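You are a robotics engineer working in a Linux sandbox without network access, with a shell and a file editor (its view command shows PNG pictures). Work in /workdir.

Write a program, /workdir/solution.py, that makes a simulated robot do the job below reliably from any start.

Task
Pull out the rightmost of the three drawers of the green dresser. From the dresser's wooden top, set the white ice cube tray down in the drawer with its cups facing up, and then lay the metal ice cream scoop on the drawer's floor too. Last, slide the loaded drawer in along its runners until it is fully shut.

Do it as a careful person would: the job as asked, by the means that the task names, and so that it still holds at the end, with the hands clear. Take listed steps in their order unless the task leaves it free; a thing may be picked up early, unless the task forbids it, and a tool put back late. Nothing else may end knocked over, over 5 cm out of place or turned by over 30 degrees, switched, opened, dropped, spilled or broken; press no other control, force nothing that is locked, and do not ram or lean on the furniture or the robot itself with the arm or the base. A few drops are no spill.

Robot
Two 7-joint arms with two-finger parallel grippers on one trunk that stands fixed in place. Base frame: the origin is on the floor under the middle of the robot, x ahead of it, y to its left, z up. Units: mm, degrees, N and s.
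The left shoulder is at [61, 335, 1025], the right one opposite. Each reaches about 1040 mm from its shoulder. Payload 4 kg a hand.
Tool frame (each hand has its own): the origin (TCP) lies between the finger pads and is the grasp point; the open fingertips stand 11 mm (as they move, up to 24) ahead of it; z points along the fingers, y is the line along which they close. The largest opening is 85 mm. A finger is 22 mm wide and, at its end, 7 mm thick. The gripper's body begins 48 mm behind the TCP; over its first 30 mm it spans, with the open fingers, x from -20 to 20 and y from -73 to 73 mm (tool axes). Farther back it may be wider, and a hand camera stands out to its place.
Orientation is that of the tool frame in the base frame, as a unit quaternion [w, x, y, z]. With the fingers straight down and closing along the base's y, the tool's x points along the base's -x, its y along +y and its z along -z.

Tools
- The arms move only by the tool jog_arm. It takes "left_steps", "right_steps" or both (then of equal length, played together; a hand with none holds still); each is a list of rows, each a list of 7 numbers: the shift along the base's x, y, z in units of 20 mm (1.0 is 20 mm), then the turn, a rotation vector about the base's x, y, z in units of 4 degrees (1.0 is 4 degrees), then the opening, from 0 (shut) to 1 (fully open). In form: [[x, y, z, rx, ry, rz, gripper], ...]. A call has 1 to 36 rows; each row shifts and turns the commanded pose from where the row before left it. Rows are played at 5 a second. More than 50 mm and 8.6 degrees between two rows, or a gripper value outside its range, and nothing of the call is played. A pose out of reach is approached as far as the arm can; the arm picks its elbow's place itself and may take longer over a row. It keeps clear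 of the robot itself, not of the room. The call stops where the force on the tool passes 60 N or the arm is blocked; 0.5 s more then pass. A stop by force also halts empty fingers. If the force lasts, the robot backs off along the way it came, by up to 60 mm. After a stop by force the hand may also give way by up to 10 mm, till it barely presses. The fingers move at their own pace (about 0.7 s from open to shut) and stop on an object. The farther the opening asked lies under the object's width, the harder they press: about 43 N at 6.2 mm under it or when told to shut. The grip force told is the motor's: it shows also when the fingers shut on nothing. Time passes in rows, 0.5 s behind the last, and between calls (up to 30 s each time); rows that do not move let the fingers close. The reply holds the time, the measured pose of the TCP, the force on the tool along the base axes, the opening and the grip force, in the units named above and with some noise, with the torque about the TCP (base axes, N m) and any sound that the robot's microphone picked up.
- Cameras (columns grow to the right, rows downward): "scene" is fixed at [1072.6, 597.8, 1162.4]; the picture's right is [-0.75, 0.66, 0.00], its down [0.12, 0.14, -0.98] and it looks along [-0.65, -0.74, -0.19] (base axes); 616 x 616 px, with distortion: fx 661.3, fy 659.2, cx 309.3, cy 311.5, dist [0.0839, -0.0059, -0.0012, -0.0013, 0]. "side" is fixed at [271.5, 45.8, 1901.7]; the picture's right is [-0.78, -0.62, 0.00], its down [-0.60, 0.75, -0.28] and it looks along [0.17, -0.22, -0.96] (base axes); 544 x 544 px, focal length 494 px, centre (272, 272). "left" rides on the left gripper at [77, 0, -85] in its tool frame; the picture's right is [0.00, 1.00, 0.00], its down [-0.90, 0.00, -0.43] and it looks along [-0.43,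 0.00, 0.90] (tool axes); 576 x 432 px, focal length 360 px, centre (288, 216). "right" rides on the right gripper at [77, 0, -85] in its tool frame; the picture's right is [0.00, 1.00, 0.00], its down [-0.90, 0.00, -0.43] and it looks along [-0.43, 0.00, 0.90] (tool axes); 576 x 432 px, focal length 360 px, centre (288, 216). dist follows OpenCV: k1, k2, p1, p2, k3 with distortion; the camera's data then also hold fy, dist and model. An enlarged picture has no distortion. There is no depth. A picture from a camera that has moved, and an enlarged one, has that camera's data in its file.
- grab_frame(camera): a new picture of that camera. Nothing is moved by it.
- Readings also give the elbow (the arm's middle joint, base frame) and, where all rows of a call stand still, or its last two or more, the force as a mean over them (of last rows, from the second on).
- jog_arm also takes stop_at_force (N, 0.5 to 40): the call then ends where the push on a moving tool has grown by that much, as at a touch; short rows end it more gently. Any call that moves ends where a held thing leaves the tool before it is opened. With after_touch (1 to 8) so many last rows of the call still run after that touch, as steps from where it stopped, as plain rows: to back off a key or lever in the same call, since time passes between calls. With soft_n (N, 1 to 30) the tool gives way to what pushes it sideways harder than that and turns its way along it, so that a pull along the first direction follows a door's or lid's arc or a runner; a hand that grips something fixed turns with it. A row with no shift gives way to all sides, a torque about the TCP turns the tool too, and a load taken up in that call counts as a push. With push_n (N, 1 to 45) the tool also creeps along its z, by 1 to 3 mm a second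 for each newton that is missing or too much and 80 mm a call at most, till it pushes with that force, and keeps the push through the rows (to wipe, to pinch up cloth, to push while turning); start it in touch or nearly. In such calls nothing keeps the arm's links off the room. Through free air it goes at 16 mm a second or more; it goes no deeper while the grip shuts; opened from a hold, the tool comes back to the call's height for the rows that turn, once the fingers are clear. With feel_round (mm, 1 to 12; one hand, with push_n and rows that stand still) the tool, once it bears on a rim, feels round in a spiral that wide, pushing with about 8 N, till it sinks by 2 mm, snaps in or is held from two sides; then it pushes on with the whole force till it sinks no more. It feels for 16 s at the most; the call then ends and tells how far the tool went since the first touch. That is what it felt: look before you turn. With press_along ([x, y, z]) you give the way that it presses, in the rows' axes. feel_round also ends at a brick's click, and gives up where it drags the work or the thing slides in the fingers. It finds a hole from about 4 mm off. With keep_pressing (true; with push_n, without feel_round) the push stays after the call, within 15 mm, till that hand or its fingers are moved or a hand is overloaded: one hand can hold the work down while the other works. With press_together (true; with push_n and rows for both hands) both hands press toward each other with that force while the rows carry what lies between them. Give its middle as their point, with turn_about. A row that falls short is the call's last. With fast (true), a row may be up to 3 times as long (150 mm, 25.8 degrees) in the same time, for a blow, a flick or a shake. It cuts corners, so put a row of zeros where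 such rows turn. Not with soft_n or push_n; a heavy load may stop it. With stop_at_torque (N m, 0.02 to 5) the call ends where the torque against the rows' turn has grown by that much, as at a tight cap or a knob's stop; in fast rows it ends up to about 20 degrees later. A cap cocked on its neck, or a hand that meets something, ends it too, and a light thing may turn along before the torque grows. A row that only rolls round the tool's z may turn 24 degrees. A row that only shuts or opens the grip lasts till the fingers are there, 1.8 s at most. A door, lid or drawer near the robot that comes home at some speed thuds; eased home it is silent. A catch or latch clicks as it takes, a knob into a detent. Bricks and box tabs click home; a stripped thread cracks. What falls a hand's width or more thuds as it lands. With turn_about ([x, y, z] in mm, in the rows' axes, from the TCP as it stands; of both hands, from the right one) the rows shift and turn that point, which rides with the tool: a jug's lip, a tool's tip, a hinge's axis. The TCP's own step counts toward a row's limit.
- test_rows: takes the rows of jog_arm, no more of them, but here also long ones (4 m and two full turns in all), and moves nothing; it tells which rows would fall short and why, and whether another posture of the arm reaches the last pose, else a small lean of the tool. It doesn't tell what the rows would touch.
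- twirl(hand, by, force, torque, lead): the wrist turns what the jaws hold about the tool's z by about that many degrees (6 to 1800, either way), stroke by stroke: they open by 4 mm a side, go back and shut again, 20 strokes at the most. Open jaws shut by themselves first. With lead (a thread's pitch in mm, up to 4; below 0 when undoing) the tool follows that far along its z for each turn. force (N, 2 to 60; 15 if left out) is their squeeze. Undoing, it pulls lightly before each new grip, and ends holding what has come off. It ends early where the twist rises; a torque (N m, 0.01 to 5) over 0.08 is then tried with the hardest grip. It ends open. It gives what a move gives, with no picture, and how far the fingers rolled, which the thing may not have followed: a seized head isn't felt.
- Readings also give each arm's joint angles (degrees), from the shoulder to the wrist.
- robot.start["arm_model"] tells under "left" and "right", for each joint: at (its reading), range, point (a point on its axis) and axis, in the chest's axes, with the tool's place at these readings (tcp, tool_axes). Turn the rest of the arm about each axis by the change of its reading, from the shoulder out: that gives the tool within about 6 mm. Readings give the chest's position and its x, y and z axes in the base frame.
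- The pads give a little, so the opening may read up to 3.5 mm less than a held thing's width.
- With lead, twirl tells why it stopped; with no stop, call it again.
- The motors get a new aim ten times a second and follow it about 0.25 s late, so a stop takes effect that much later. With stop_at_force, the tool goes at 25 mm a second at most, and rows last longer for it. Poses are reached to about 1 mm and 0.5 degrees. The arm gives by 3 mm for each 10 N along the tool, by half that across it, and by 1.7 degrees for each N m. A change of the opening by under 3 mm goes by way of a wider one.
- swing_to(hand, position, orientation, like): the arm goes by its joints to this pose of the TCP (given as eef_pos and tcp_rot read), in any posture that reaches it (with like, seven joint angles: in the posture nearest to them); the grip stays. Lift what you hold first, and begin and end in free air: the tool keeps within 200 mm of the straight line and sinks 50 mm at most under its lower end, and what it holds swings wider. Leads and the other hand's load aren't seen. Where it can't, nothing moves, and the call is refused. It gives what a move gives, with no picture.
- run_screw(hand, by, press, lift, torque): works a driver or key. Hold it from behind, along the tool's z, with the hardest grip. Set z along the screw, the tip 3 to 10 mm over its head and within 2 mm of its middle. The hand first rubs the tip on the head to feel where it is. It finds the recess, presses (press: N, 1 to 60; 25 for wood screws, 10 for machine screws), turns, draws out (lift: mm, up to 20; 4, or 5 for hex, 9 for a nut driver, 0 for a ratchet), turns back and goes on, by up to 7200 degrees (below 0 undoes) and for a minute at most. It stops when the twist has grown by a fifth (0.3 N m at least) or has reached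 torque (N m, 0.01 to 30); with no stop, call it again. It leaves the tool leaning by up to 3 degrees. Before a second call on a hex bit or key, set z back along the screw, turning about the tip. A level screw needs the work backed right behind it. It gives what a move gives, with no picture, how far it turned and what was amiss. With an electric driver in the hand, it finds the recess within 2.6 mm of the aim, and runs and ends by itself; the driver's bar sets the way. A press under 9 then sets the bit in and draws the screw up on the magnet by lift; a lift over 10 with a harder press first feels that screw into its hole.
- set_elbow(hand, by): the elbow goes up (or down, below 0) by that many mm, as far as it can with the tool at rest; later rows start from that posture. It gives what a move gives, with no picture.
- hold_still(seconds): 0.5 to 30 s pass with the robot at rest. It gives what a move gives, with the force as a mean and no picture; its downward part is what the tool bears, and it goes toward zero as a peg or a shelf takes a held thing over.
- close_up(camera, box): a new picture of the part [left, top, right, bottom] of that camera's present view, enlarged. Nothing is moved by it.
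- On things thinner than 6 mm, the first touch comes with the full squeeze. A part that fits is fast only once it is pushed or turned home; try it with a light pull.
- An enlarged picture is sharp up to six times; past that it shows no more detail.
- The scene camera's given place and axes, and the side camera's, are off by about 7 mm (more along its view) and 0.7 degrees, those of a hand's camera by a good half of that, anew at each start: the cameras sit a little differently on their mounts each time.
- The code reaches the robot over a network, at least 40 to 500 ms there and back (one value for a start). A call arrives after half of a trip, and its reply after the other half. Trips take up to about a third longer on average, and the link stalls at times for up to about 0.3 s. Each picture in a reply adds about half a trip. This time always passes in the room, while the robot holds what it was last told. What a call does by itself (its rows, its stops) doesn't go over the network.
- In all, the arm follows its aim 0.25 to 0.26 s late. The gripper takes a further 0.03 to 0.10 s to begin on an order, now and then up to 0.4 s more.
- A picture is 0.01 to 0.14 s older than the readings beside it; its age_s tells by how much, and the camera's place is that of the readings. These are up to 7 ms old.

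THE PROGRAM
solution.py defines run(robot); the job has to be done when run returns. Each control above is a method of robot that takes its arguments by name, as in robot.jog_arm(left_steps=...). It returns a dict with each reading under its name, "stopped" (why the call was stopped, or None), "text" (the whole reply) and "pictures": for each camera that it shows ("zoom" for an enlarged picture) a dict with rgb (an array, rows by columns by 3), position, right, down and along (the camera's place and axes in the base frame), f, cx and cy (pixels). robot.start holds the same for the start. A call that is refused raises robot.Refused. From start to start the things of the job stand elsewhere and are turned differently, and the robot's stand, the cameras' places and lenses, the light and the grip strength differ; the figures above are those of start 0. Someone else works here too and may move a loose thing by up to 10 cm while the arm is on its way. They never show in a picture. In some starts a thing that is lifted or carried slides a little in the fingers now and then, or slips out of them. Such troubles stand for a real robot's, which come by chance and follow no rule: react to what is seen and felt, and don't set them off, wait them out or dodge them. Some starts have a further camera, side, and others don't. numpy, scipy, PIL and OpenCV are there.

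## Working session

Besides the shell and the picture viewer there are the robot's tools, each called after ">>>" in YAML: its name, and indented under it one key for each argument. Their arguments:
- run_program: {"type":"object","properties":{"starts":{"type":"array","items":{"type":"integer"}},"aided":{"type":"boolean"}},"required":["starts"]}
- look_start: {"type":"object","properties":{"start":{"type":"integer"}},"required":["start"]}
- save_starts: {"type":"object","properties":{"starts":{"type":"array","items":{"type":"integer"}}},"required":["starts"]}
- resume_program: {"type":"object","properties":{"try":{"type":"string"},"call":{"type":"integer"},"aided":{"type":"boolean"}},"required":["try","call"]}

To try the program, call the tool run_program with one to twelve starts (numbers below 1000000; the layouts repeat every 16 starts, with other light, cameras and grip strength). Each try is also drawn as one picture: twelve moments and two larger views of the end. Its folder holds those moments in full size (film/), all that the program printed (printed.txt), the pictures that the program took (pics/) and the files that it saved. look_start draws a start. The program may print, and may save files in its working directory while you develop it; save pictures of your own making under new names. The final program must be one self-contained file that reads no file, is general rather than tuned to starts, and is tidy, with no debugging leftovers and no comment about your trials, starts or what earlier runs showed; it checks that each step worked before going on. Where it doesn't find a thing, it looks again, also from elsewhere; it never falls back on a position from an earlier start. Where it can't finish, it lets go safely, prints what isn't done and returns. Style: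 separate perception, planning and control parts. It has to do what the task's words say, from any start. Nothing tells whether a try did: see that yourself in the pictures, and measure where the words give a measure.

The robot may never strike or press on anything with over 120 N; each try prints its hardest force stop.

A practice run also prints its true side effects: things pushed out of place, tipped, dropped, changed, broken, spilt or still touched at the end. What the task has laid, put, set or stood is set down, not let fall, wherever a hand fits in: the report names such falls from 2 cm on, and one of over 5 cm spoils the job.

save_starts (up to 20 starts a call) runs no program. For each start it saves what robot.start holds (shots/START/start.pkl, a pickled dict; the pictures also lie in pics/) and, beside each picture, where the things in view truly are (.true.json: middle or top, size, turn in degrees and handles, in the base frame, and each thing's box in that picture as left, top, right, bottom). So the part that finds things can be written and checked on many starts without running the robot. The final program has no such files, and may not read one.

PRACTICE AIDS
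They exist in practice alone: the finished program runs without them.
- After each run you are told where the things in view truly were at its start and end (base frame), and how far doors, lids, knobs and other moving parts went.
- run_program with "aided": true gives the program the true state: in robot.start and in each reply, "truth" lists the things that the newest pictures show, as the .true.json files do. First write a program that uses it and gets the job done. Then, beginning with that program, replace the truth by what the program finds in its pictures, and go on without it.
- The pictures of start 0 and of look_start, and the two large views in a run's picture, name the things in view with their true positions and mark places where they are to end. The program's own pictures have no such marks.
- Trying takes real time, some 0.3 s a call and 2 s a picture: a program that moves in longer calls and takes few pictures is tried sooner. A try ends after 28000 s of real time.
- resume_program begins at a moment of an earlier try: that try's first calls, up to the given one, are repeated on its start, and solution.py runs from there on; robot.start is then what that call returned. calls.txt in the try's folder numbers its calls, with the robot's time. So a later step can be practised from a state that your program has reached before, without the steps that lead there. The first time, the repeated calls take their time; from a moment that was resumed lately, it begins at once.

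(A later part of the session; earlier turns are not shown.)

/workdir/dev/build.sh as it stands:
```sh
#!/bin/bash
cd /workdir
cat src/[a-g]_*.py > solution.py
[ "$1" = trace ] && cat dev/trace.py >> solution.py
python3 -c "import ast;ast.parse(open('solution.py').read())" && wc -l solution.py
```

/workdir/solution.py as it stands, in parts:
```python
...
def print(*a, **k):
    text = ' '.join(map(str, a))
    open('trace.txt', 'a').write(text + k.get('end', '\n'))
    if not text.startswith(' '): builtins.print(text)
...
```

>>> run_program:
  starts: [100,102,103,105,108,109,96,97]
  aided: true

```text
start 100: the program ran to its end; ended at 690 s after 297 calls; force stops 0; side effects: ice tray tipped; ice tray was dropped, not set down; ice cube tray was let fall 23 cm into its place; picture: runs/024_start100/film.png
truly, at the start (base frame, mm): right dresser drawer middle [582.0, -214.0, 736.0], slid to 0.0 (shut 0.0, open 280.0); ice cube tray middle [532.0, -333.0, 936.0], turned -134.0 degrees; ice cream scoop middle [742.0, -150.0, 933.0], turned 85.0 degrees; honey jar middle [633.0, -421.0, 1307.0], turned -135.0 degrees; lid middle [633.0, -421.0, 1351.0], turned -135.0 degrees
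truly, at the end (base frame, mm): right dresser drawer middle [424.0, -56.0, 736.0], slid to 224.1 (shut 0.0, open 280.0); ice cube tray middle [373.0, -85.0, 704.0], turned -134.0 degrees; right dresser drawer top [468.0, -100.0, 688.0], turned -135.0 degrees; ice cream scoop middle [742.0, -150.0, 933.0], turned 85.0 degrees; honey jar middle [633.0, -421.0, 1307.0], turned -135.0 degrees; lid middle [633.0, -421.0, 1351.0], turned -135.0 degrees
truly, parts that move: right dresser drawer slides from 0 (shut) to 280 (open) mm: 0 at the start, 0 to 224.1 on the way, 224.1 at the end; right dresser door turns from 0 (shut) to 100 (open) degrees: 0 at the start, 0 to 0 on the way, 0 at the end; middle dresser drawer slides from 0 (shut) to 280 (open) mm: 0 at the start, 0 to 0 on the way, 0 at the end
Trouble: DROP ice cube tray at y -1
Trouble: the ice cube tray is nowhere to be seen
Trouble: the ice cube tray is nowhere to be seen
Trouble: the ice cube tray is nowhere to be seen
Trouble: the ice cube tray is nowhere to be seen
Trouble: the ice cube tray is nowhere to be seen
Trouble: the ice cube tray is nowhere to be seen
Trouble: the ice cube tray is nowhere to be seen
Trouble: the ice cube tray is nowhere to be seen
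Trouble: the ice cube tray is nowhere to be seen
Trouble: the ice cube tray is nowhere to be seen
Trouble: the ice cube tray is nowhere to be seen
Not done: set the ice cube tray down in the drawer; lay the ice cream scoop in the drawer; shut the drawer

start 102: the program ran to its end; ended at 570 s after 218 calls; force stops 0; side effects: none; picture: runs/024_start102/film.png
truly, at the start (base frame, mm): right dresser drawer middle [653.0, -214.0, 736.0], slid to 0.0 (shut 0.0, open 280.0); ice cube tray middle [658.0, -176.0, 936.0], turned -148.0 degrees; ice cream scoop middle [873.0, -242.0, 933.0], turned -11.0 degrees; honey jar middle [704.0, -421.0, 1307.0], turned -135.0 degrees; lid middle [704.0, -421.0, 1351.0], turned -135.0 degrees
truly, at the end (base frame, mm): right dresser drawer middle [653.0, -214.0, 736.0], slid to 0.0 (shut 0.0, open 280.0); ice cube tray middle [623.0, -266.0, 704.0], turned -135.0 degrees; ice cream scoop middle [762.0, -126.0, 701.0], turned 135.0 degrees
truly, parts that move: right dresser drawer slides from 0 (shut) to 280 (open) mm: 0 at the start, 0 to 267 on the way, 0 at the end; right dresser door turns from 0 (shut) to 100 (open) degrees: 0 at the start, 0 to 0 on the way, 0 at the end; sugar jar lid turns from 0 (shut) to 115 (open) degrees: -0 at the start, -0 to -0 on the way, -0 at the end
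Trouble: DROP ice cube tray at y 44
Trouble: the ice cube tray is not where it was
Trouble: DROP ice cream scoop at y 21
The job is done.

start 103: the program ran to its end; ended at 623 s after 226 calls; force stops 0; side effects: none; picture: runs/024_start103/film.png
truly, at the start (base frame, mm): right dresser drawer middle [617.0, -250.0, 736.0], slid to 0.0 (shut 0.0, open 280.0); ice cube tray middle [543.0, -352.0, 936.0], turned 62.0 degrees; ice cream scoop middle [774.0, -142.0, 933.0], turned 96.0 degrees; honey jar middle [668.0, -456.0, 1307.0], turned -135.0 degrees; lid middle [668.0, -456.0, 1351.0], turned -135.0 degrees
truly, at the end (base frame, mm): right dresser drawer middle [617.0, -250.0, 736.0], slid to 0.0 (shut 0.0, open 280.0); ice cube tray middle [588.0, -300.0, 704.0], turned 45.0 degrees; ice cream scoop middle [727.0, -161.0, 701.0], turned -44.0 degrees; honey jar middle [668.0, -456.0, 1307.0], turned -135.0 degrees; lid middle [668.0, -456.0, 1351.0], turned -135.0 degrees
truly, parts that move: right dresser drawer slides from 0 (shut) to 280 (open) mm: 0 at the start, 0 to 269.8 on the way, 0 at the end; right dresser door turns from 0 (shut) to 100 (open) degrees: 0 at the start, 0 to 0 on the way, 0 at the end; middle dresser drawer slides from 0 (shut) to 280 (open) mm: 0 at the start, 0 to 0 on the way, 0 at the end
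Trouble: DROP ice cube tray at y 25
Trouble: DROP ice cream scoop at y 29
The job is done.

start 105: the program ran to its end; ended at 585 s after 228 calls; force stops 0; side effects: none; picture: runs/024_start105/film.png
truly, at the start (base frame, mm): right dresser drawer middle [653.0, -285.0, 736.0], slid to 0.0 (shut 0.0, open 280.0); ice cube tray middle [708.0, -415.0, 936.0], turned -116.0 degrees; ice cream scoop middle [841.0, -39.0, 933.0], turned -161.0 degrees; honey jar middle [704.0, -491.0, 1307.0], turned -135.0 degrees; lid middle [704.0, -491.0, 1351.0], turned -135.0 degrees
truly, at the end (base frame, mm): right dresser drawer middle [653.0, -285.0, 736.0], slid to -0.0 (shut 0.0, open 280.0); ice cube tray middle [689.0, -398.0, 704.0], turned -135.0 degrees; ice cream scoop middle [714.0, -227.0, 701.0], turned -135.0 degrees
truly, parts that move: right dresser drawer slides from 0 (shut) to 280 (open) mm: 0 at the start, 0 to 266 on the way, -0 at the end; right dresser door turns from 0 (shut) to 100 (open) degrees: 0 at the start, 0 to 0 on the way, 0 at the end; sugar jar lid turns from 0 (shut) to 115 (open) degrees: -0 at the start, -0 to -0 on the way, -0 at the end; middle dresser drawer slides from 0 (shut) to 280 (open) mm: 0 at the start, 0 to 0 on the way, 0 at the end
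Trouble: DROP ice cube tray at y -1
Trouble: the ice cream scoop is not where it was
Trouble: DROP ice cream scoop at y 38
The job is done.

start 108: the program ran to its end; ended at 472 s after 174 calls; force stops 0; side effects: none; picture: runs/024_start108/film.png
truly, at the start (base frame, mm): right dresser drawer middle [617.0, -250.0, 736.0], slid to 0.0 (shut 0.0, open 280.0); ice cube tray middle [745.0, -377.0, 936.0], turned 40.0 degrees; ice cream scoop middle [708.0, -47.0, 933.0], turned 100.0 degrees; honey jar middle [668.0, -456.0, 1307.0], turned -135.0 degrees
truly, at the end (base frame, mm): right dresser drawer middle [617.0, -250.0, 736.0], slid to 0.0 (shut 0.0, open 280.0); ice cube tray middle [646.0, -357.0, 704.0], turned 45.0 degrees; ice cream scoop middle [662.0, -179.0, 701.0], turned -136.0 degrees; honey jar middle [668.0, -456.0, 1307.0], turned -135.0 degrees; lid middle [668.0, -456.0, 1351.0], turned -135.0 degrees
truly, parts that move: right dresser drawer slides from 0 (shut) to 280 (open) mm: 0 at the start, 0 to 269.4 on the way, 0 at the end; right dresser door turns from 0 (shut) to 100 (open) degrees: 0 at the start, 0 to 0 on the way, 0 at the end; middle dresser drawer slides from 0 (shut) to 280 (open) mm: 0 at the start, 0 to 0 on the way, 0 at the end
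Trouble: DROP ice cube tray at y 8
Trouble: DROP ice cream scoop at y 41
The job is done.

start 109: the program ran to its end; ended at 855 s after 346 calls; force stops 0; side effects: ice tray tipped; ice tray was dropped, not set down; ice cube tray was let fall 11 cm into its place; picture: runs/024_start109/film.png
truly, at the start (base frame, mm): right dresser drawer middle [653.0, -214.0, 736.0], slid to 0.0 (shut 0.0, open 280.0); ice cube tray middle [674.0, -324.0, 936.0], turned 122.0 degrees; ice cream scoop middle [863.0, 93.0, 933.0], turned 151.0 degrees
truly, at the end (base frame, mm): right dresser drawer middle [464.0, -25.0, 736.0], slid to 267.4 (shut 0.0, open 280.0); ice cube tray middle [459.0, -104.0, 808.0], turned 103.0 degrees; right dresser drawer top [508.0, -70.0, 688.0], turned -135.0 degrees; ice cream scoop middle [863.0, 93.0, 933.0], turned 151.0 degrees
truly, parts that move: right dresser drawer slides from 0 (shut) to 280 (open) mm: 0 at the start, 0 to 267.4 on the way, 267.4 at the end; right dresser door turns from 0 (shut) to 100 (open) degrees: 0 at the start, 0 to 0 on the way, 0 at the end; sugar jar lid turns from 0 (shut) to 115 (open) degrees: -0 at the start, -0 to -0 on the way, -0 at the end
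Trouble: DROP ice cube tray at y 7
Trouble: the ice cube tray is nowhere to be seen
Trouble: the ice cube tray is nowhere to be seen
Trouble: the ice cube tray is nowhere to be seen
Trouble: the ice cube tray is nowhere to be seen
Trouble: the ice cube tray is nowhere to be seen
Trouble: the ice cube tray is nowhere to be seen
Trouble: the ice cube tray is nowhere to be seen
Trouble: the ice cube tray is nowhere to be seen
Trouble: the ice cube tray is nowhere to be seen
Trouble: the ice cube tray is nowhere to be seen
Trouble: the ice cube tray is nowhere to be seen
Not done: set the ice cube tray down in the drawer; lay the ice cream scoop in the drawer; shut the drawer

start 96: the program ran to its end; ended at 572 s after 201 calls; force stops 0; side effects: none; picture: runs/024_start96/film.png
truly, at the start (base frame, mm): right dresser drawer middle [653.0, -285.0, 736.0], slid to 0.0 (shut 0.0, open 280.0); ice cube tray middle [565.0, -425.0, 936.0], turned 133.0 degrees; ice cream scoop middle [721.0, -211.0, 933.0], turned 75.0 degrees; honey jar middle [704.0, -491.0, 1307.0], turned -135.0 degrees; lid middle [704.0, -491.0, 1351.0], turned -135.0 degrees
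truly, at the end (base frame, mm): right dresser drawer middle [653.0, -285.0, 736.0], slid to 0.0 (shut 0.0, open 280.0); ice cube tray middle [626.0, -335.0, 704.0], turned 45.0 degrees; ice cream scoop middle [820.0, -277.0, 701.0], turned -46.0 degrees
truly, parts that move: right dresser drawer slides from 0 (shut) to 280 (open) mm: 0 at the start, 0 to 268.1 on the way, 0 at the end; right dresser door turns from 0 (shut) to 100 (open) degrees: 0 at the start, 0 to 0 on the way, 0 at the end
Trouble: DROP ice cube tray at y 38
Trouble: DROP ice cream scoop at y 34
The job is done.

start 97: the program ran to its end; ended at 647 s after 305 calls; force stops 0; side effects: ice tray tipped; ice tray was dropped, not set down; ice cube tray was let fall 26 cm into its place; picture: runs/024_start97/film.png
truly, at the start (base frame, mm): right dresser drawer middle [617.0, -179.0, 736.0], slid to 0.0 (shut 0.0, open 280.0); ice cube tray middle [659.0, -284.0, 936.0], turned -139.0 degrees; ice cream scoop middle [713.0, -11.0, 933.0], turned -174.0 degrees; honey jar middle [668.0, -385.0, 1307.0], turned -135.0 degrees; lid middle [668.0, -385.0, 1351.0], turned -135.0 degrees
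truly, at the end (base frame, mm): right dresser drawer middle [429.0, 10.0, 736.0], slid to 266.7 (shut 0.0, open 280.0); ice cube tray middle [469.0, -106.0, 704.0], turned -107.0 degrees; right dresser drawer top [473.0, -35.0, 688.0], turned -135.0 degrees; ice cream scoop middle [713.0, -11.0, 933.0], turned -174.0 degrees; honey jar middle [668.0, -385.0, 1307.0], turned -135.0 degrees
truly, parts that move: right dresser drawer slides from 0 (shut) to 280 (open) mm: 0 at the start, 0 to 266.7 on the way, 266.7 at the end; right dresser door turns from 0 (shut) to 100 (open) degrees: 0 at the start, 0 to 0 on the way, 0 at the end
Trouble: DROP ice cube tray at y -17
Trouble: the ice cube tray is nowhere to be seen
Trouble: the ice cube tray is nowhere to be seen
Trouble: the ice cube tray is nowhere to be seen
Trouble: the ice cube tray is nowhere to be seen
Trouble: the ice cube tray is nowhere to be seen
Trouble: the ice cube tray is nowhere to be seen
Trouble: the ice cube tray is nowhere to be seen
Trouble: the ice cube tray is nowhere to be seen
Trouble: the ice cube tray is nowhere to be seen
Trouble: the ice cube tray is nowhere to be seen
Trouble: the ice cube tray is nowhere to be seen
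Not done: set the ice cube tray down in the drawer; lay the ice cream scoop in the drawer; shut the drawer
```

```bash
cd /workdir/dev && ./build.sh && python3 - <<'E'
import ast,re,collections
s=open('/workdir/solution.py').read(); t=ast.parse(s)
for k,l in enumerate(s.split('\n'),1):
    if len(l)>120: print(k,len(l),l.strip()[:70])
words=collections.Counter(re.findall(r'[A-Za-z_]\w*',s))
names=set()
for n in ast.walk(t):
    if isinstance(n,(ast.FunctionDef,ast.ClassDef)): names.add(n.name)
    if isinstance(n,ast.Name) and isinstance(n.ctx,ast.Store): names.add(n.id)
    if isinstance(n,ast.arg): names.add(n.arg)
    if isinstance(n,ast.Attribute) and isinstance(n.ctx,ast.Store): names.add(n.attr)
print([n for n in names if words[n]<2])
for f in ast.walk(t):
    if isinstance(f,ast.FunctionDef):
        st={n.id for n in ast.walk(f) if isinstance(n,ast.Name) and isinstance(n.ctx,ast.Store)}|{a.arg for a in f.args.args}
        ld={n.id for n in ast.walk(f) if isinstance(n,ast.Name) and isinstance(n.ctx,ast.Load)}
        if st-ld-{'_','self'}: print(f.name,st-ld)
E
```

```text
1532 solution.py
273 121 outer=np.vstack([HANDLE[:, :3] + side * (HANDLE[:, 3:] + gap) * Y + 4 
356 122 linkage = np.vstack([lattice((-14, 16), (inner + 2, inner + 28), [tip 
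558 124 cells = lattice(*[np.arange(*limits, thing.search_step) for limits in 
690 122 if balls[:, 2].max() < DRAWER_FLOOR + 32 or thing_gaps(balls, SCOOP.ba
764 121 wrists = (shoulders * Rotation.from_rotvec(bend * Y)).inv() * Rotation
889 121 for cost, option, posture in sorted(rate_options(path_room, batch, pre
1049 121 spots = lattice([TRAY_BERTH], np.arange(DRAWER_FRONT + 60 - self.trave
1087 125 legs = [np.array([a, *between(a, b, int(max(apart(a, b) / [20, 8])) + 
1186 122 astray = np.abs(self.angles - stop).max() > 45 or np.abs(self.balls()[
1255 121 return {name: (hand.angles, *[Room(hand.arm, self.dresser, travel, sel
1358 126 views = {camera: self.view(camera, self.robot.start["pictures"][camera
1475 121 return thing.name in self.stowed and self.is_on_floor(thing) and (in_b
[]
```

View /workdir/runs/023_start111/film.png

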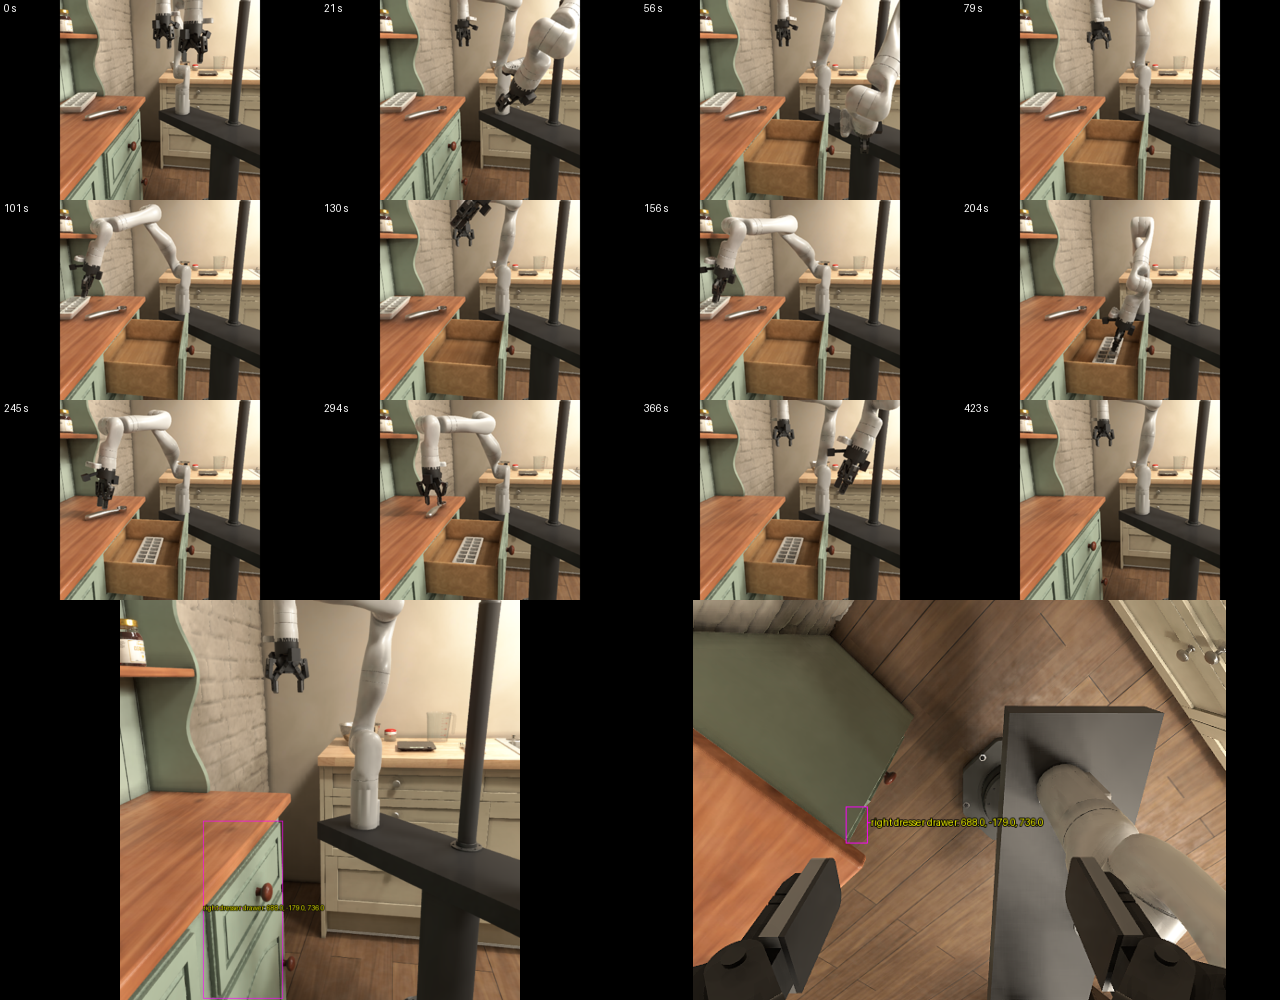

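```bash
cd /workdir && wc -l solution.py src/*.py && cat dev/build.sh && awk 'length>120 {print FILENAME": "FNR": "length": "$0}' src/*.py
```

```text
  1532 solution.py
   142 src/a_base.py
   169 src/b_model.py
   390 src/c_see.py
   194 src/d_kin.py
   209 src/e_plan.py
   114 src/f_control.py
   314 src/g_job.py
  3064 total
#!/bin/bash
cd /workdir
cat src/[a-g]_*.py > solution.py
[ "$1" = trace ] && cat dev/trace.py >> solution.py
python3 -c "import ast;ast.parse(open('solution.py').read())" && wc -l solution.py
src/b_model.py: 131: 121:     outer=np.vstack([HANDLE[:, :3] + side * (HANDLE[:, 3:] + gap) * Y + 4 * Z for side, gap in product((-1, 1), (5, 12))]
src/c_see.py: 45: 122:         linkage = np.vstack([lattice((-14, 16), (inner + 2, inner + 28), [tip - 32]), lattice((-20, 20), (8, 75), [-62])])
src/c_see.py: 247: 124:     cells = lattice(*[np.arange(*limits, thing.search_step) for limits in zip(surface.low, surface.high)], [surface.z + 15])
src/c_see.py: 379: 122:         if balls[:, 2].max() < DRAWER_FLOOR + 32 or thing_gaps(balls, SCOOP.balls[:, 3], TRAY, dresser @ tray).min() > 10:
src/d_kin.py: 63: 121:         wrists = (shoulders * Rotation.from_rotvec(bend * Y)).inv() * Rotation.from_matrix(goal[:3, :3] @ self.upright.T)
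src/d_kin.py: 188: 121:             for cost, option, posture in sorted(rate_options(path_room, batch, present), key=lambda rated: rated[0])[:4]:
src/e_plan.py: 154: 121:             spots = lattice([TRAY_BERTH], np.arange(DRAWER_FRONT + 60 - self.travel, 0, 6), [180 * round(here[2] / 180)])
src/e_plan.py: 192: 125:             legs = [np.array([a, *between(a, b, int(max(apart(a, b) / [20, 8])) + 1)]) for a, b in zip(frames, frames[1:-1])]
src/f_control.py: 82: 122:                 astray = np.abs(self.angles - stop).max() > 45 or np.abs(self.balls()[0] - self.balls(stop)[0]).max() > 50
src/g_job.py: 37: 121:         return {name: (hand.angles, *[Room(hand.arm, self.dresser, travel, self.other(hand).balls(self.other(hand).rest))
src/g_job.py: 140: 126:             views = {camera: self.view(camera, self.robot.start["pictures"][camera]) for camera in ("left", "right", "scene")}
src/g_job.py: 257: 121:         return thing.name in self.stowed and self.is_on_floor(thing) and (in_berth or in_drawer(self.places[SCOOP.name]))
```

```bash
cd /workdir && cat src/g_job.py
```

```text
# ================================================================================================
# The job
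# ================================================================================================

# Eyes and targets from which the camera searches the top (dresser's frame).
TOP_LOOKOUTS = [((-70, -60, 1400), (-70, 90, TOP_Z)), ((-240, -40, 1270), (-290, 80, TOP_Z)),
                ((80, -20, 1270), (100, 130, TOP_Z)), ((-60, 60, 1220), (-80, 280, TOP_Z))]


def drawer_lookouts(travel):
    return [((x, DRAWER_FRONT + 40 - travel, z), (x / 2, DRAWER_FRONT + 90 - travel, DRAWER_FLOOR))
            for x, z in ((0, 1130), (-130, 1060), (130, 1060))]


class Job:
    """The steps of the task, and what is known about the room so far."""

    def __init__(self, robot):
        self.robot, self.readings = robot, dict(robot.start)
        self.hands = {name: Hand(robot, self.readings, name) for name in ("left", "right")}
        self.dresser, self.travel = None, 0.0
        self.places = {}        # where the things were last seen or held (dresser's frame), by name
        self.sure = set()       # the names of those whose places can be relied on
        self.stowed = set()     # the names of those that were set down in the drawer
        self.active = None      # the hand that is away from its rest

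    # ---- getting about

    def other(self, hand):
        return self.hands["right" if hand.name == "left" else "left"]

    def arms(self, path_travel=None):
        """What the planner needs of each arm, given that the other one is at rest."""
        travels = (self.travel if path_travel is None else path_travel, self.travel)
        return {name: (hand.angles, *[Room(hand.arm, self.dresser, travel, self.other(hand).balls(self.other(hand).rest))
                                      for travel in travels]) for name, hand in self.hands.items()}

    def park(self, hand):
        room = Room(hand.arm, self.dresser, self.travel, self.other(hand).balls())
        plan = choose_plan(rest_options(hand.arm), {hand.name: (hand.angles, room, room)})
        if plan is None:
            raise Trouble(f"no way back to rest for the {hand.name} arm")
        hand.swing(plan.route)
        hand.rest, self.active = hand.angles, None

    def begin(self, plan, purpose):
        """Swing the plan's hand to where its path begins."""
        if plan is None:
            raise Trouble(f"no safe way to {purpose}")
        hand = self.hands[plan.hand]
        if self.active not in (None, hand):
            self.park(self.active)
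        self.active = hand
        hand.swing(plan.route)
        return hand

    # ---- looking

    def view(self, camera, picture):
        """A picture, with the robot's own parts blanked out."""
        own = self.hands.get(camera)
        view = View(picture, own.mount) if own and own.mount is not None else View(picture)
        for hand in self.hands.values():
            part = slice(LINKS.stop - 1) if hand is own else slice(None)
            view.hide_balls(*[values[part] for values in hand.balls()])
        if own:
            view.hide_fingers(own.tool, own.width)
        return view

    def look(self, lookout=None):
        """The view from a lookout, or from where the hand is; None if there is no way there."""
        if lookout:
            plan = choose_plan(look_options(self.dresser, self.hands["right"].lens, *lookout), self.arms())
            if plan is None:
                return None
            self.begin(plan, "look round")
        return self.active and self.view(self.active.name, self.active.picture())

    def spot(self, thing, inside, lookouts, close_by=False):
        """Look for a thing in the drawer or on the top, from one lookout after another, and note where it is."""
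        by_outline = inside and thing is SCOOP
        surface = drawer_level(self.travel, 27 * by_outline) if inside else TOP
        expected, views = self.places.get(thing.name), []
        for view in filter(None, map(self.look, lookouts)):
            views.append(view.of_surface(self.dresser, surface, DRESSER_BOXES + drawer_boxes(self.travel)))
            if by_outline:
                place = (refit_by_outline(views[-1], self.dresser, expected) if close_by
                         else find_by_outline(views, self.dresser, surface, expected, self.places[TRAY.name]))
            else:
                if thing is SCOOP:
                    views[-1].hide_shape(carried(self.dresser @ self.places[TRAY.name], TRAY_CORNERS))
                place = find_thing(views[-1], thing, self.dresser, surface, expected)
            if place is not None:
                self.places[thing.name] = place
                return True
        return False

    def find(self, thing):
        """Search the top and the drawer, beginning where the thing was last; tells whether it was found."""
        areas = [(False, TOP_LOOKOUTS), (True, drawer_lookouts(self.travel))]
        last = self.places.get(thing.name)
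        if last is not None and (in_drawer(last) or last[1, 3] < TOP_FRONT):
            areas.reverse()
        first = [] if thing is TRAY and last is None else [None]
        return any(self.spot(thing, inside, first + lookouts) for inside, lookouts in areas)

    def survey(self):
        """Find the things whose places are in doubt."""
        for thing in (TRAY, SCOOP):
            if thing.name not in self.sure and not self.find(thing):
                if thing is TRAY or thing.name not in self.stowed:
                    raise Trouble(f"the {thing.name} is nowhere to be seen")
                print("The scoop was felt to rest on the drawer's floor, though no picture shows it for sure.")
            self.sure.add(thing.name)

    def confirm(self, thing):
        """The thing's pose as the hand sees it now, if that is about where it was."""
        expected = self.places[thing.name]
        seen = self.spot(thing, in_drawer(expected), [None], close_by=True)
        if not seen or not is_near(self.places[thing.name], expected):
            raise Trouble(f"the {thing.name} is not where it was")
        return self.places[thing.name]

    def see_knob(self, hand):
        """The knob's pose as the hand sees it now, which also tells how far the drawer is out."""
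        knob = locate_knob(self.view(hand.name, hand.picture()), knob_pose(self.dresser, self.travel))
        if knob is None:
            raise Trouble("the drawer's knob is not in sight")
        self.travel = -carried(inverse(self.dresser), knob[:3, 3])[1]
        return knob

    # ---- the steps

    def get_ready(self):
        """Find the dresser, take both arms to their rests and make sure of the cameras."""
        sharp = None
        if self.dresser is None:
            views = {camera: self.view(camera, self.robot.start["pictures"][camera]) for camera in ("left", "right", "scene")}
            rough = locate_dresser(views.values())
            sharp = refine_dresser([views[name] for name, hand in self.hands.items() if hand.mount is not None], rough)
            self.dresser = rough if sharp is None else sharp
        for hand in self.hands.values():
            if hand.rest is None:
                self.park(hand)
        for hand in self.hands.values():
            if hand.mount is None:
                hand.grip(FULL_OPENING)
                hand.mount = calibrate_camera(hand.picture(), hand.tool, hand.width)
            if hand.mount is None:
                raise Trouble(f"the {hand.name} camera does not make out its fingers")
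        for x, y in ((100, -160), (40, -60), (180, -100)):
            if sharp is None:
                view = self.look(((x, y, 1350), (x, 0, TOP_Z)))
                sharp = view and refine_dresser([view], self.dresser)
        if sharp is None:
            raise Trouble("the edges of the dresser's top are not made out")
        self.dresser = sharp

    def slide_drawer(self, ends, touch):
        """Take the knob and slide the drawer to one of these travels; tells whether it met a stop on the way."""
        plan = choose_plan(knob_options(self.dresser, self.travel, ends), self.arms(0))
        hand = self.begin(plan, "reach the knob")
        grip, end = plan.option.detail
        taken = self.see_knob(hand) @ grip
        try:
            hand.go(backed(taken, 40))
            hand.go(taken)
            hand.grip(0)
            if not 35 < hand.width < 52:
                raise Trouble("the fingers missed the knob")
            inwards = self.dresser[:3, 1]
            for stop, step in ((max(end, 16), 8), (end, 1)):
                before = hand.tool
                hand.move(shifted(hand.aim, (self.travel - stop) * inwards), touch, step, soft_n=8)
                self.travel -= (hand.tool - before)[:3, 3] @ inwards
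                if self.readings["stopped"]:
                    break
            resisted = abs(self.travel - end) > 7
        finally:
            hand.grip(FULL_OPENING)
            hand.move(backed(hand.aim, KNOB_STANDOFF))
        self.see_knob(hand)
        return resisted

    def open_drawer(self):
        wanted = greatest_travel(self.dresser)
        self.slide_drawer([wanted, wanted - 8], touch=25)
        if self.travel < wanted - 14:
            raise Trouble("the drawer did not come out far enough")

    def shut_drawer(self):
        if not self.slide_drawer([-16], touch=18) or self.travel > 5:
            raise Trouble("the drawer is not fully shut")

    def pick_up(self, hand, thing, plan):
        """Home in on the thing with two looks, and grip it."""
        grasp = plan.option.detail.grasp
        hand.go(plan.option.path[1])
        for _ in range(2):
            place = self.confirm(thing)
            hand.opening = grasp.opening
            hand.go(self.dresser @ place @ shifted(grasp.tool, -34 * grasp.approach))
        hand.go(self.dresser @ place @ grasp.tool, touch=4, step=4)
        hand.grip(0)
        self.stowed.discard(thing.name)
        if not hand.holds(thing):
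            raise Trouble(f"the fingers missed the {thing.name}")
        return place

    def carry(self, hand, thing, grasp, frames):
        """Take the held thing through these poses, and down on to the last one."""
        for frame in frames:
            goal = self.dresser @ frame @ grasp.tool
            arrived = hand.set_down(thing, goal[2, 3]) if frame is frames[-1] else hand.move(goal)
            self.places[thing.name] = inverse(self.dresser) @ hand.tool @ inverse(grasp.tool)
            if not hand.holds(thing):
                raise Trouble(f"the {thing.name} slipped out of the fingers")
            if not arrived:
                raise Trouble(f"the {thing.name} was held up on its way")
        self.places[thing.name] = levelled(self.places[thing.name], frames[-1][2, 3])

    def shift(self, thing, plan):
        """Move the thing as planned; if it is held up on the way, put it back where it was."""
        hand = self.begin(plan, f"move the {thing.name}")
        grasp, frames, stows = plan.option.detail
        sure, self.sure = self.sure, set()
        try:
            place = self.pick_up(hand, thing, plan)
            taken = len(hand.trail)
            try:
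                self.carry(hand, thing, grasp, [shifted(place, LIFT * Z), *frames[1:]])
            except Trouble:
                if hand.holds(thing):
                    for tool in hand.trail[:taken:-1]:
                        hand.move(tool, touch=12)
                    hand.set_down(thing, (place @ grasp.tool)[2, 3])
                    self.places[thing.name] = place
                raise
        finally:
            if hand.opening < FULL_OPENING:
                hand.grip(grasp.opening)
                hand.withdraw()
        self.sure = sure - {thing.name}
        if stows:
            self.stowed.add(thing.name)

    def is_on_floor(self, thing):
        """Whether the thing lies flat on the drawer's floor."""
        return self.places[thing.name][2, 3] < DRAWER_FLOOR + 3

    def is_put_away(self, thing):
        """Whether the thing was set down in the drawer and lies there, the tray with room for the scoop."""
        place = self.places[thing.name]
        in_berth = abs(place[0, 3] - TRAY_BERTH) < 20 and abs(wrapped(yaw_of(place), 180)) < 8
        return thing.name in self.stowed and self.is_on_floor(thing) and (in_berth or in_drawer(self.places[SCOOP.name]))

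    def put_away(self, thing):
        """Bring the thing into the drawer, by way of the top's front if need be.

        One that lies on the drawer's floor where no hand can take it again is left there.
        """
        other = SCOOP if thing is TRAY else TRAY
        self.survey()
        for may_stage in (True, False):
            if self.is_put_away(thing):
                return
            carrier = Carrier(thing, self.places[thing.name], self.travel, (other, self.places[other.name]))
            plan = carrier.plan(self.dresser, self.arms(), may_stage)
            if plan is None and self.is_on_floor(thing):
                return
            self.shift(thing, plan)
            self.survey()
        if not self.is_put_away(thing):
            raise Trouble(f"the {thing.name} does not lie in the drawer as it should")

    def stow_tray(self):
        self.put_away(TRAY)

    def stow_scoop(self):
        """Lay the scoop beside the tray; a tray that has left its place is set right first."""
        self.put_away(TRAY)
        self.put_away(SCOOP)

    def clear_hands(self):
        if self.active:
            self.park(self.active)


def attempt(step, tries):
    """Do a step, afresh each time it meets with trouble; tells whether it was done."""
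    for _ in range(tries):
        try:
            step()
            return True
        except Trouble as trouble:
            print("Trouble:", trouble)
    return False


def run(robot):
    job = Job(robot)
    steps = [("find the dresser", job.get_ready, 4),
             ("pull out the drawer", job.open_drawer, 4),
             ("set the ice cube tray down in the drawer", job.stow_tray, 12),
             ("lay the ice cream scoop in the drawer", job.stow_scoop, 12),
             ("shut the drawer", job.shut_drawer, 4)]
    while steps and attempt(*steps[0][1:]):
        steps.pop(0)
    attempt(job.clear_hands, 4)
    undone = [name for name, _, _ in steps] or [f"lay the {thing.name} afresh, which fell into the drawer out of reach"
                                                for thing in (TRAY, SCOOP) if thing.name not in job.stowed]
    print("Not done: " + "; ".join(undone) if undone else "The job is done.")
```

```bash
cd /workdir && cat src/a_base.py src/b_model.py
```

```text
"""Put the ice cube tray and the ice cream scoop away in the dresser's right drawer.

Units are mm, degrees and N. Poses are 4 x 4 matrices. The dresser's frame has its origin on the
floor under the top's front edge, at the right drawer's knob: x runs to the right along the front,
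y into the dresser and z up.

Parts: geometry, models, perception, planning, control, the job.
"""
from collections import namedtuple
from copy import copy
from itertools import product

import cv2
import numpy as np
from scipy.optimize import least_squares
from scipy.spatial.transform import Rotation

# ================================================================================================
# Geometry
# ================================================================================================

X, Y, Z = np.eye(3)


def unit(v):
    return np.asarray(v, float) / np.linalg.norm(v)


def pose(position=(0, 0, 0), rotation=np.eye(3)):
    matrix = np.eye(4)
    matrix[:3, :3], matrix[:3, 3] = rotation, position
    return matrix


def turn(axis, degrees):
    return Rotation.from_rotvec(unit(axis) * degrees, degrees=True).as_matrix()


def level_pose(x, y, z, yaw):
    return pose((x, y, z), turn(Z, yaw))


def level_poses(spots, z):
    """Level poses at one height for rows of x, y, yaw."""
    frames = np.tile(np.eye(4), (len(spots), 1, 1))
    frames[:, :3, :3] = Rotation.from_rotvec(spots[:, 2:] * Z, degrees=True).as_matrix()
    frames[:, :2, 3], frames[:, 2, 3] = spots[:, :2], z
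    return frames


def yaw_of(frame):
    return np.degrees(np.arctan2(frame[1, 0], frame[0, 0]))


def levelled(frame, z):
    return level_pose(*frame[:2, 3], z, yaw_of(frame))


def wrapped(angle, period=360):
    return (angle + period / 2) % period - period / 2


def carried(frame, points):
    """Points given in a frame, expressed in that frame's parent."""
    return np.asarray(points, float) @ frame[:3, :3].T + frame[:3, 3]


def carried_by_each(frames, points):
    return points @ frames[:, :3, :3].transpose(0, 2, 1) + frames[:, None, :3, 3]


def inverse(frame):
    return pose(-frame[:3, :3].T @ frame[:3, 3], frame[:3, :3].T)


def shifted(frame, offset):
    return pose(frame[:3, 3] + offset, frame[:3, :3])


def backed(tool, distance):
    """The tool's pose drawn back along its fingers."""
    return shifted(tool, -distance * tool[:3, 2])


def tool_pose(position, pointing, closing):
    z = unit(pointing)
    y = unit(closing - (closing @ z) * z)
    return pose(position, np.column_stack([np.cross(y, z), y, z]))


def difference(a, b):
    """Shift and rotation vector that lead from pose a to pose b."""
    spin = Rotation.from_matrix(b[:3, :3] @ a[:3, :3].T).as_rotvec(degrees=True)
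    return b[:3, 3] - a[:3, 3], spin


def apart(a, b):
    """Distance and angle between two poses."""
    return np.linalg.norm(difference(a, b), axis=1)


def is_near(a, b):
    return (apart(a, b) < [25, 10]).all()


def between(a, b, count):
    """Poses in equal steps from a (left out) to b."""
    shift, spin = difference(a, b)
    share = np.arange(1, count + 1)[:, None] / count
    steps = np.tile(np.eye(4), (count, 1, 1))
    steps[:, :3, :3] = Rotation.from_rotvec(share * spin, degrees=True).as_matrix() @ a[:3, :3]
    steps[:, :3, 3] = a[:3, 3] + share * shift
    return steps


def lattice(*axes):
    """All combinations of the values given for each axis, as rows."""
    return np.array(list(product(*axes)), float)


def box_gaps(centres, radii, boxes):
    """Each ball's distance from the nearest of the boxes (rows of x, x, y, y, z, z limits); far ones are left out."""
    columns = np.ascontiguousarray(centres.reshape(-1, 3).T, np.float32)
    horizon = np.max(radii) + 90
    least, most = columns.min(1, initial=np.inf)[:, None] - horizon, columns.max(1, initial=-np.inf)[:, None] + horizon
    squares = np.full(columns.shape[1], horizon ** 2, np.float32)
    for low, high in np.float32(boxes).reshape(-1, 3, 2, 1).transpose(0, 2, 1, 3):
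        if (low < most).all() and (high > least).all():
            squares = np.minimum(squares, ((columns - columns.clip(low, high)) ** 2).sum(0))
    return np.sqrt(squares).reshape(centres.shape[:-1]) - radii


def ball_gaps(centres, radii, others, other_radii):
    """Each ball's distance from the nearest of the other balls."""
    squares = ((centres ** 2).sum(-1)[..., None] + (others ** 2).sum(-1)[..., None, :]
               - 2 * centres @ np.swapaxes(others, -1, -2))
    return (np.sqrt(np.abs(squares)) - other_radii).min(-1) - radii


class Trouble(Exception):
    """A step could not be done."""


# ================================================================================================
# Models: sizes of the furniture, the things and the robot
# ================================================================================================

TOP_Z, TOP_UNDER = 920.0, 893.0
KNOB, KNOB_RADII = np.array([0.0, 0.0, 760.0]), np.array([21.5, 12.0, 21.5])
TOP_FRONT, TOP_RIGHT, TOP_BACK = 7.5, 298.5, 415.0
PANEL_HALF, PANEL_FACE, PANEL_BACK, PANEL_LOW, PANEL_HIGH = 224.0, 30.0, 48.0, 660.0, 862.0    # the drawer's front
DRAWER_HALF, DRAWER_FRONT, DRAWER_BACK, DRAWER_FLOOR, DRAWER_RIM = 205.0, 58.0, 368.0, 688.0, 816.0   # its inside
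DRAWER_TRAVEL = 280.0

DRESSER_BOXES = [
    (-1400, TOP_RIGHT, TOP_FRONT, 450, 890, TOP_Z),      # top
    (-1400, 280, PANEL_FACE, 450, PANEL_HIGH - 15, 890),  # body: above, below and beside the drawer
    (-1400, 280, PANEL_FACE, 450, 0, PANEL_LOW),
    (-1400, -DRAWER_HALF, PANEL_FACE, 450, 0, 890),
    (DRAWER_HALF, 280, PANEL_FACE, 450, 0, 890),
    (-1400, -400, -15, 450, 0, 800),                     # the other knobs
    (-1400, 280, -15, 450, 0, 600),
    (-1400, 1500, TOP_BACK, 900, 0, 2500),               # back and wall
    (-1400, 290, 245, 450, 1230, 2500),                  # shelves
    (260, 292, 230, 450, TOP_Z, 2500),                   # side panel
    (-1400, -450, 35, 450, TOP_Z, 940),                  # cutting board
    (-1400, -480, 50, 450, TOP_Z, 1060),                 # what stands on it
    (-500, -365, 265, 450, TOP_Z, 1160),                 # crock of spoons
]
THINGS_BOX = (-1400, TOP_RIGHT, TOP_FRONT, 450, TOP_Z, TOP_Z + 35)     # whatever lies on the top
STAND_BOXES = [
    (-80, 170, -460, 460, 0, 740),                       # bench
    (-75, -15, -30, 30, 740, 1700),                      # mast
    (-80, 100, -90, 90, 1440, 1700),                     # head
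    (10, 110, 280, 380, 740, 1070),                      # feet of the arms
    (10, 110, -380, -280, 740, 1070),
    (-900, -250, -1200, 1200, 0, 2500),                  # the unseen room behind
]


def drawer_boxes(travel):
    face, front = PANEL_FACE - travel, DRAWER_FRONT - travel
    return [(-PANEL_HALF, PANEL_HALF, face, PANEL_BACK - travel, PANEL_LOW, PANEL_HIGH),
            (-DRAWER_HALF, DRAWER_HALF, face, front, PANEL_LOW, DRAWER_RIM),
            (-DRAWER_HALF - 12, -DRAWER_HALF, face, DRAWER_BACK, PANEL_LOW, DRAWER_RIM),
            (DRAWER_HALF, DRAWER_HALF + 12, face, DRAWER_BACK, PANEL_LOW, DRAWER_RIM),
            (-DRAWER_HALF, DRAWER_HALF, DRAWER_BACK - travel, DRAWER_BACK, PANEL_LOW, DRAWER_RIM),
            (-20, 20, face - 42, face, KNOB[2] - 20, KNOB[2] + 20)]


# Balls that cover an arm: (joint, next joint, share of the way, radius), and (x, y, z, radius) on the tool.
LINK_BALLS = [(1, 3, 0.0, 65), (1, 3, 0.25, 55), (1, 3, 0.5, 55), (1, 3, 0.75, 58),
              (3, 5, 0.0, 68), (3, 5, 0.25, 58), (3, 5, 0.5, 50), (3, 5, 0.75, 50), (3, 5, 1.0, 60)]
HAND_BALLS = np.array([(0, 0, -255, 48), (0, 0, -205, 44), (0, 0, -160, 44), (0, 0, -115, 42), (0, 0, -80, 30),
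                       (0, 46, -68, 24), (0, -46, -68, 24), (77, 0, -92, 22), (-45, 0, -103, 22),
                       (57, 26, -152, 24), (57, -26, -152, 24)], float)
FINGER_BALLS = np.array([(0, side * y, z, radius) for side in (-1, 1)
                         for y, z, radius in ((52, -32, 20), (44, 0, 16), (12, 8, 18))], float)
ELBOW, LINKS, NOT_FINGERS = 4, slice(len(LINK_BALLS)), slice(len(LINK_BALLS) + len(HAND_BALLS))
LEAST_GAP, SWING_GAP, ROUTE_GAP, SELF_GAP, LEAST_SLACK = 6.0, 20.0, 45.0, 10.0, 5.0


# The tray's frame lies in the middle of its underside, x along its length. Sizes are length and width.
TRAY_RIM, TRAY_FOOT, TRAY_HEIGHT = np.array([270.0, 105.0]), np.array([244.0, 78.0]), 32.0
TRAY_CORNERS = np.vstack([lattice((-140, 140), (-57, 57), [TRAY_HEIGHT]), lattice((-128, 128), (-45, 45), [0])])
CUP_PITCH, CUP_SIZE = np.array([35.1, 44.5]), np.array([28.6, 38.0])

# The scoop's frame lies under its middle, x towards the bowl. Its handle is a chain of balls (x, y, z, radius).
HANDLE = np.array([(-84, 0, 12, 10.8), (-69, 0, 12.5, 12.5), (-54, 0, 13, 13), (-39, 0, 13, 13), (-24, 0, 14, 12.3),
                   (-9, 0, 15, 10.8), (6, 0, 16, 9.2), (21, 0, 17.5, 8.4), (36, 0, 19, 8.6)])
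BOWL, BOWL_RADIUS = np.array([71.0, 0.0, 24.0]), 23.5
UPRIGHT, BOWL_DOWN = np.eye(4), pose(26 * Z, turn(X, 180))


def edge_points(edges, count):
    """Points spread along straight edges, and the edges' directions there."""
    starts, ends = np.moveaxis(np.array(edges, float), 1, 0)
    points = starts[:, None] + ((np.arange(count) + 0.5) / count)[:, None] * (ends - starts)[:, None]
    return points.reshape(-1, 3), np.repeat([unit(d) for d in ends - starts], count, 0)


def joined(*edge_sets):
    return [np.vstack(part) for part in zip(*edge_sets)]


def tray_edges(eye):
    """The tray's outline, and the near edges of its cups, as seen from eye (tray's frame)."""
    corners = np.array([(-1, -1), (1, -1), (1, 1), (-1, 1), (-1, -1)]) / 2
    outline, cups = [], []
    for a, b in zip(corners, corners[1:]):
        for cup in lattice(range(-3, 4), (-0.5, 0.5)) * CUP_PITCH:
            if (a + b) @ (eye[:2] - cup - (a + b) * CUP_SIZE / 2) > 0:
                cups.append([(*(cup + corner * CUP_SIZE), TRAY_HEIGHT) for corner in (a, b)])
        rim = np.array([(*(corner * TRAY_RIM), TRAY_HEIGHT) for corner in (a, b)])
        foot = np.array([(*(corner * TRAY_FOOT), 0) for corner in (a, b)])
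        wall_in_view = np.cross(foot[1] - foot[0], rim[0] - foot[0]) @ (eye - foot[0]) > 0
        outline.append(np.linspace(*(foot if wall_in_view else rim), 11)[[1, -2]])
    return joined(edge_points(outline, 20), edge_points(cups, 4))


def scoop_edges(eye):
    """The outline of the scoop's handle and the rim of its bowl, as seen from eye (scoop's frame)."""
    centres, radii = HANDLE[:, :3], HANDLE[:, 3:]
    across = unit(np.cross(X, eye - centres[0]))
    back = unit(np.cross(across, eye - centres[0]))
    tail = [centres[0] + radii[0] * (np.cos(a) * across + np.sin(a) * back) for a in np.linspace(0, np.pi, 7)[1:-1]]
    handle = np.vstack([(centres + radii * across)[::-1], tail, centres - radii * across])
    spokes, sight = np.array([turn(Z, angle) @ X for angle in range(0, 361, 10)]), unit(eye - BOWL)
    if sight[2] < 0:        # seen from its back, the bowl hides the far half of its rim
        spokes = np.array([unit(spoke - min(spoke @ sight, 0) * sight) for spoke in spokes])
    rim = BOWL + BOWL_RADIUS * spokes
    return joined(edge_points(list(zip(handle, handle[1:])), 3), edge_points(list(zip(rim, rim[1:])), 1))


# inner and outer are points on a thing and on the wood close round it; balls cover it, and so do boxes;
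# sides are the ways up that it may lie; period is the turn after which it looks the same;
# sag is how far an end may hang once it has slid in the fingers.
Thing = namedtuple("Thing", "name inner outer edges balls boxes sides period search_step grip_widths sag")
TRAY = Thing(
    name="ice cube tray", edges=tray_edges, sides=[UPRIGHT], period=180, search_step=10,
    grip_widths=(2, 12), sag=35,
    inner=lattice(np.linspace(-127, 127, 15), np.linspace(-45, 45, 4), [TRAY_HEIGHT]),
    outer=np.vstack([lattice(np.linspace(-125, 125, 15), (-62, 62), [TRAY_HEIGHT]),
                     lattice((-145, 145), np.linspace(-42, 42, 8), [TRAY_HEIGHT])]),
    balls=np.vstack([lattice(np.linspace(-123, 123, 11), (-40, 0, 40), [20], [15]),
                     lattice(np.linspace(-115, 115, 7), (-32, 32), [8], [8])]),
    boxes=[(-135, 135, -52.5, 52.5, 0, TRAY_HEIGHT)])
SCOOP = Thing(
    name="ice cream scoop", edges=scoop_edges, sides=[UPRIGHT, BOWL_DOWN], period=360, search_step=6,
    grip_widths=(10, 34), sag=18,
    inner=np.vstack([HANDLE[:, :3] + side * HANDLE[:, 3:] * Y for side in (-0.55, 0, 0.55)]
                    + [BOWL + lattice((-13, 0, 13), (-12, 0, 12), [-2])]),
    outer=np.vstack([HANDLE[:, :3] + side * (HANDLE[:, 3:] + gap) * Y + 4 * Z for side, gap in product((-1, 1), (5, 12))]
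                    + [BOWL + lattice([0], (-36, -29, 29, 36), [0]), lattice((-102, 103), (-8, 0, 8), [20])]),
    balls=np.vstack([HANDLE, lattice((62, 80), (-9, 9), [13], [14])]),
    boxes=[(-95, 47, -12, 12, 0, 26), (47, 95, -23, 23, 0, 27)])


def thing_gaps(centres, radii, thing, place):
    """Each ball's distance from a thing that lies at this place."""
    return box_gaps(carried(inverse(place), centres), radii, thing.boxes)


Surface = namedtuple("Surface", "z low high")           # a level rectangle in the dresser's frame
TOP = Surface(TOP_Z, (-450, TOP_FRONT + 12), (TOP_RIGHT - 8, TOP_BACK))


def covers(surface, points):
    return ((points[..., :2] > surface.low) & (points[..., :2] < surface.high)).all(-1)


def drawer_level(travel, height=0):
    return Surface(DRAWER_FLOOR + height, (-DRAWER_HALF, DRAWER_FRONT - travel), (DRAWER_HALF, DRAWER_BACK - travel))


def in_drawer(place):
    return place[2, 3] < DRAWER_RIM


# Edges of an open finger that the hand camera sees, in the tool's frame with y counted from the pad.
FINGER_EDGES = [((11, 1.5, -22), (11, 1.5, 2)), ((11, 6.7, -20), (11, 6.7, -4)),
                ((7, 2.5, -25.7), (7, 5.7, -25.7)), ((11, 2.5, -25.7), (11, 5.7, -25.7)),
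                ((10, 2, 9.75), (10, 7, 9.75)), ((-5, 0, 11.6), (5, 0, 11.6)),
                ((-10.75, 0, -18), (-10.75, 0, 2)), ((8, 0, -25.7), (-6, 0, -25.7))]
FULL_OPENING, TIP_AHEAD = 85.0, 23.0


def finger_reach(opening):
    """How far the fingertips stand ahead of the TCP."""
    return min(24.0, np.sqrt(57.0 ** 2 - (opening / 2 - 5) ** 2) - 32.0)
```

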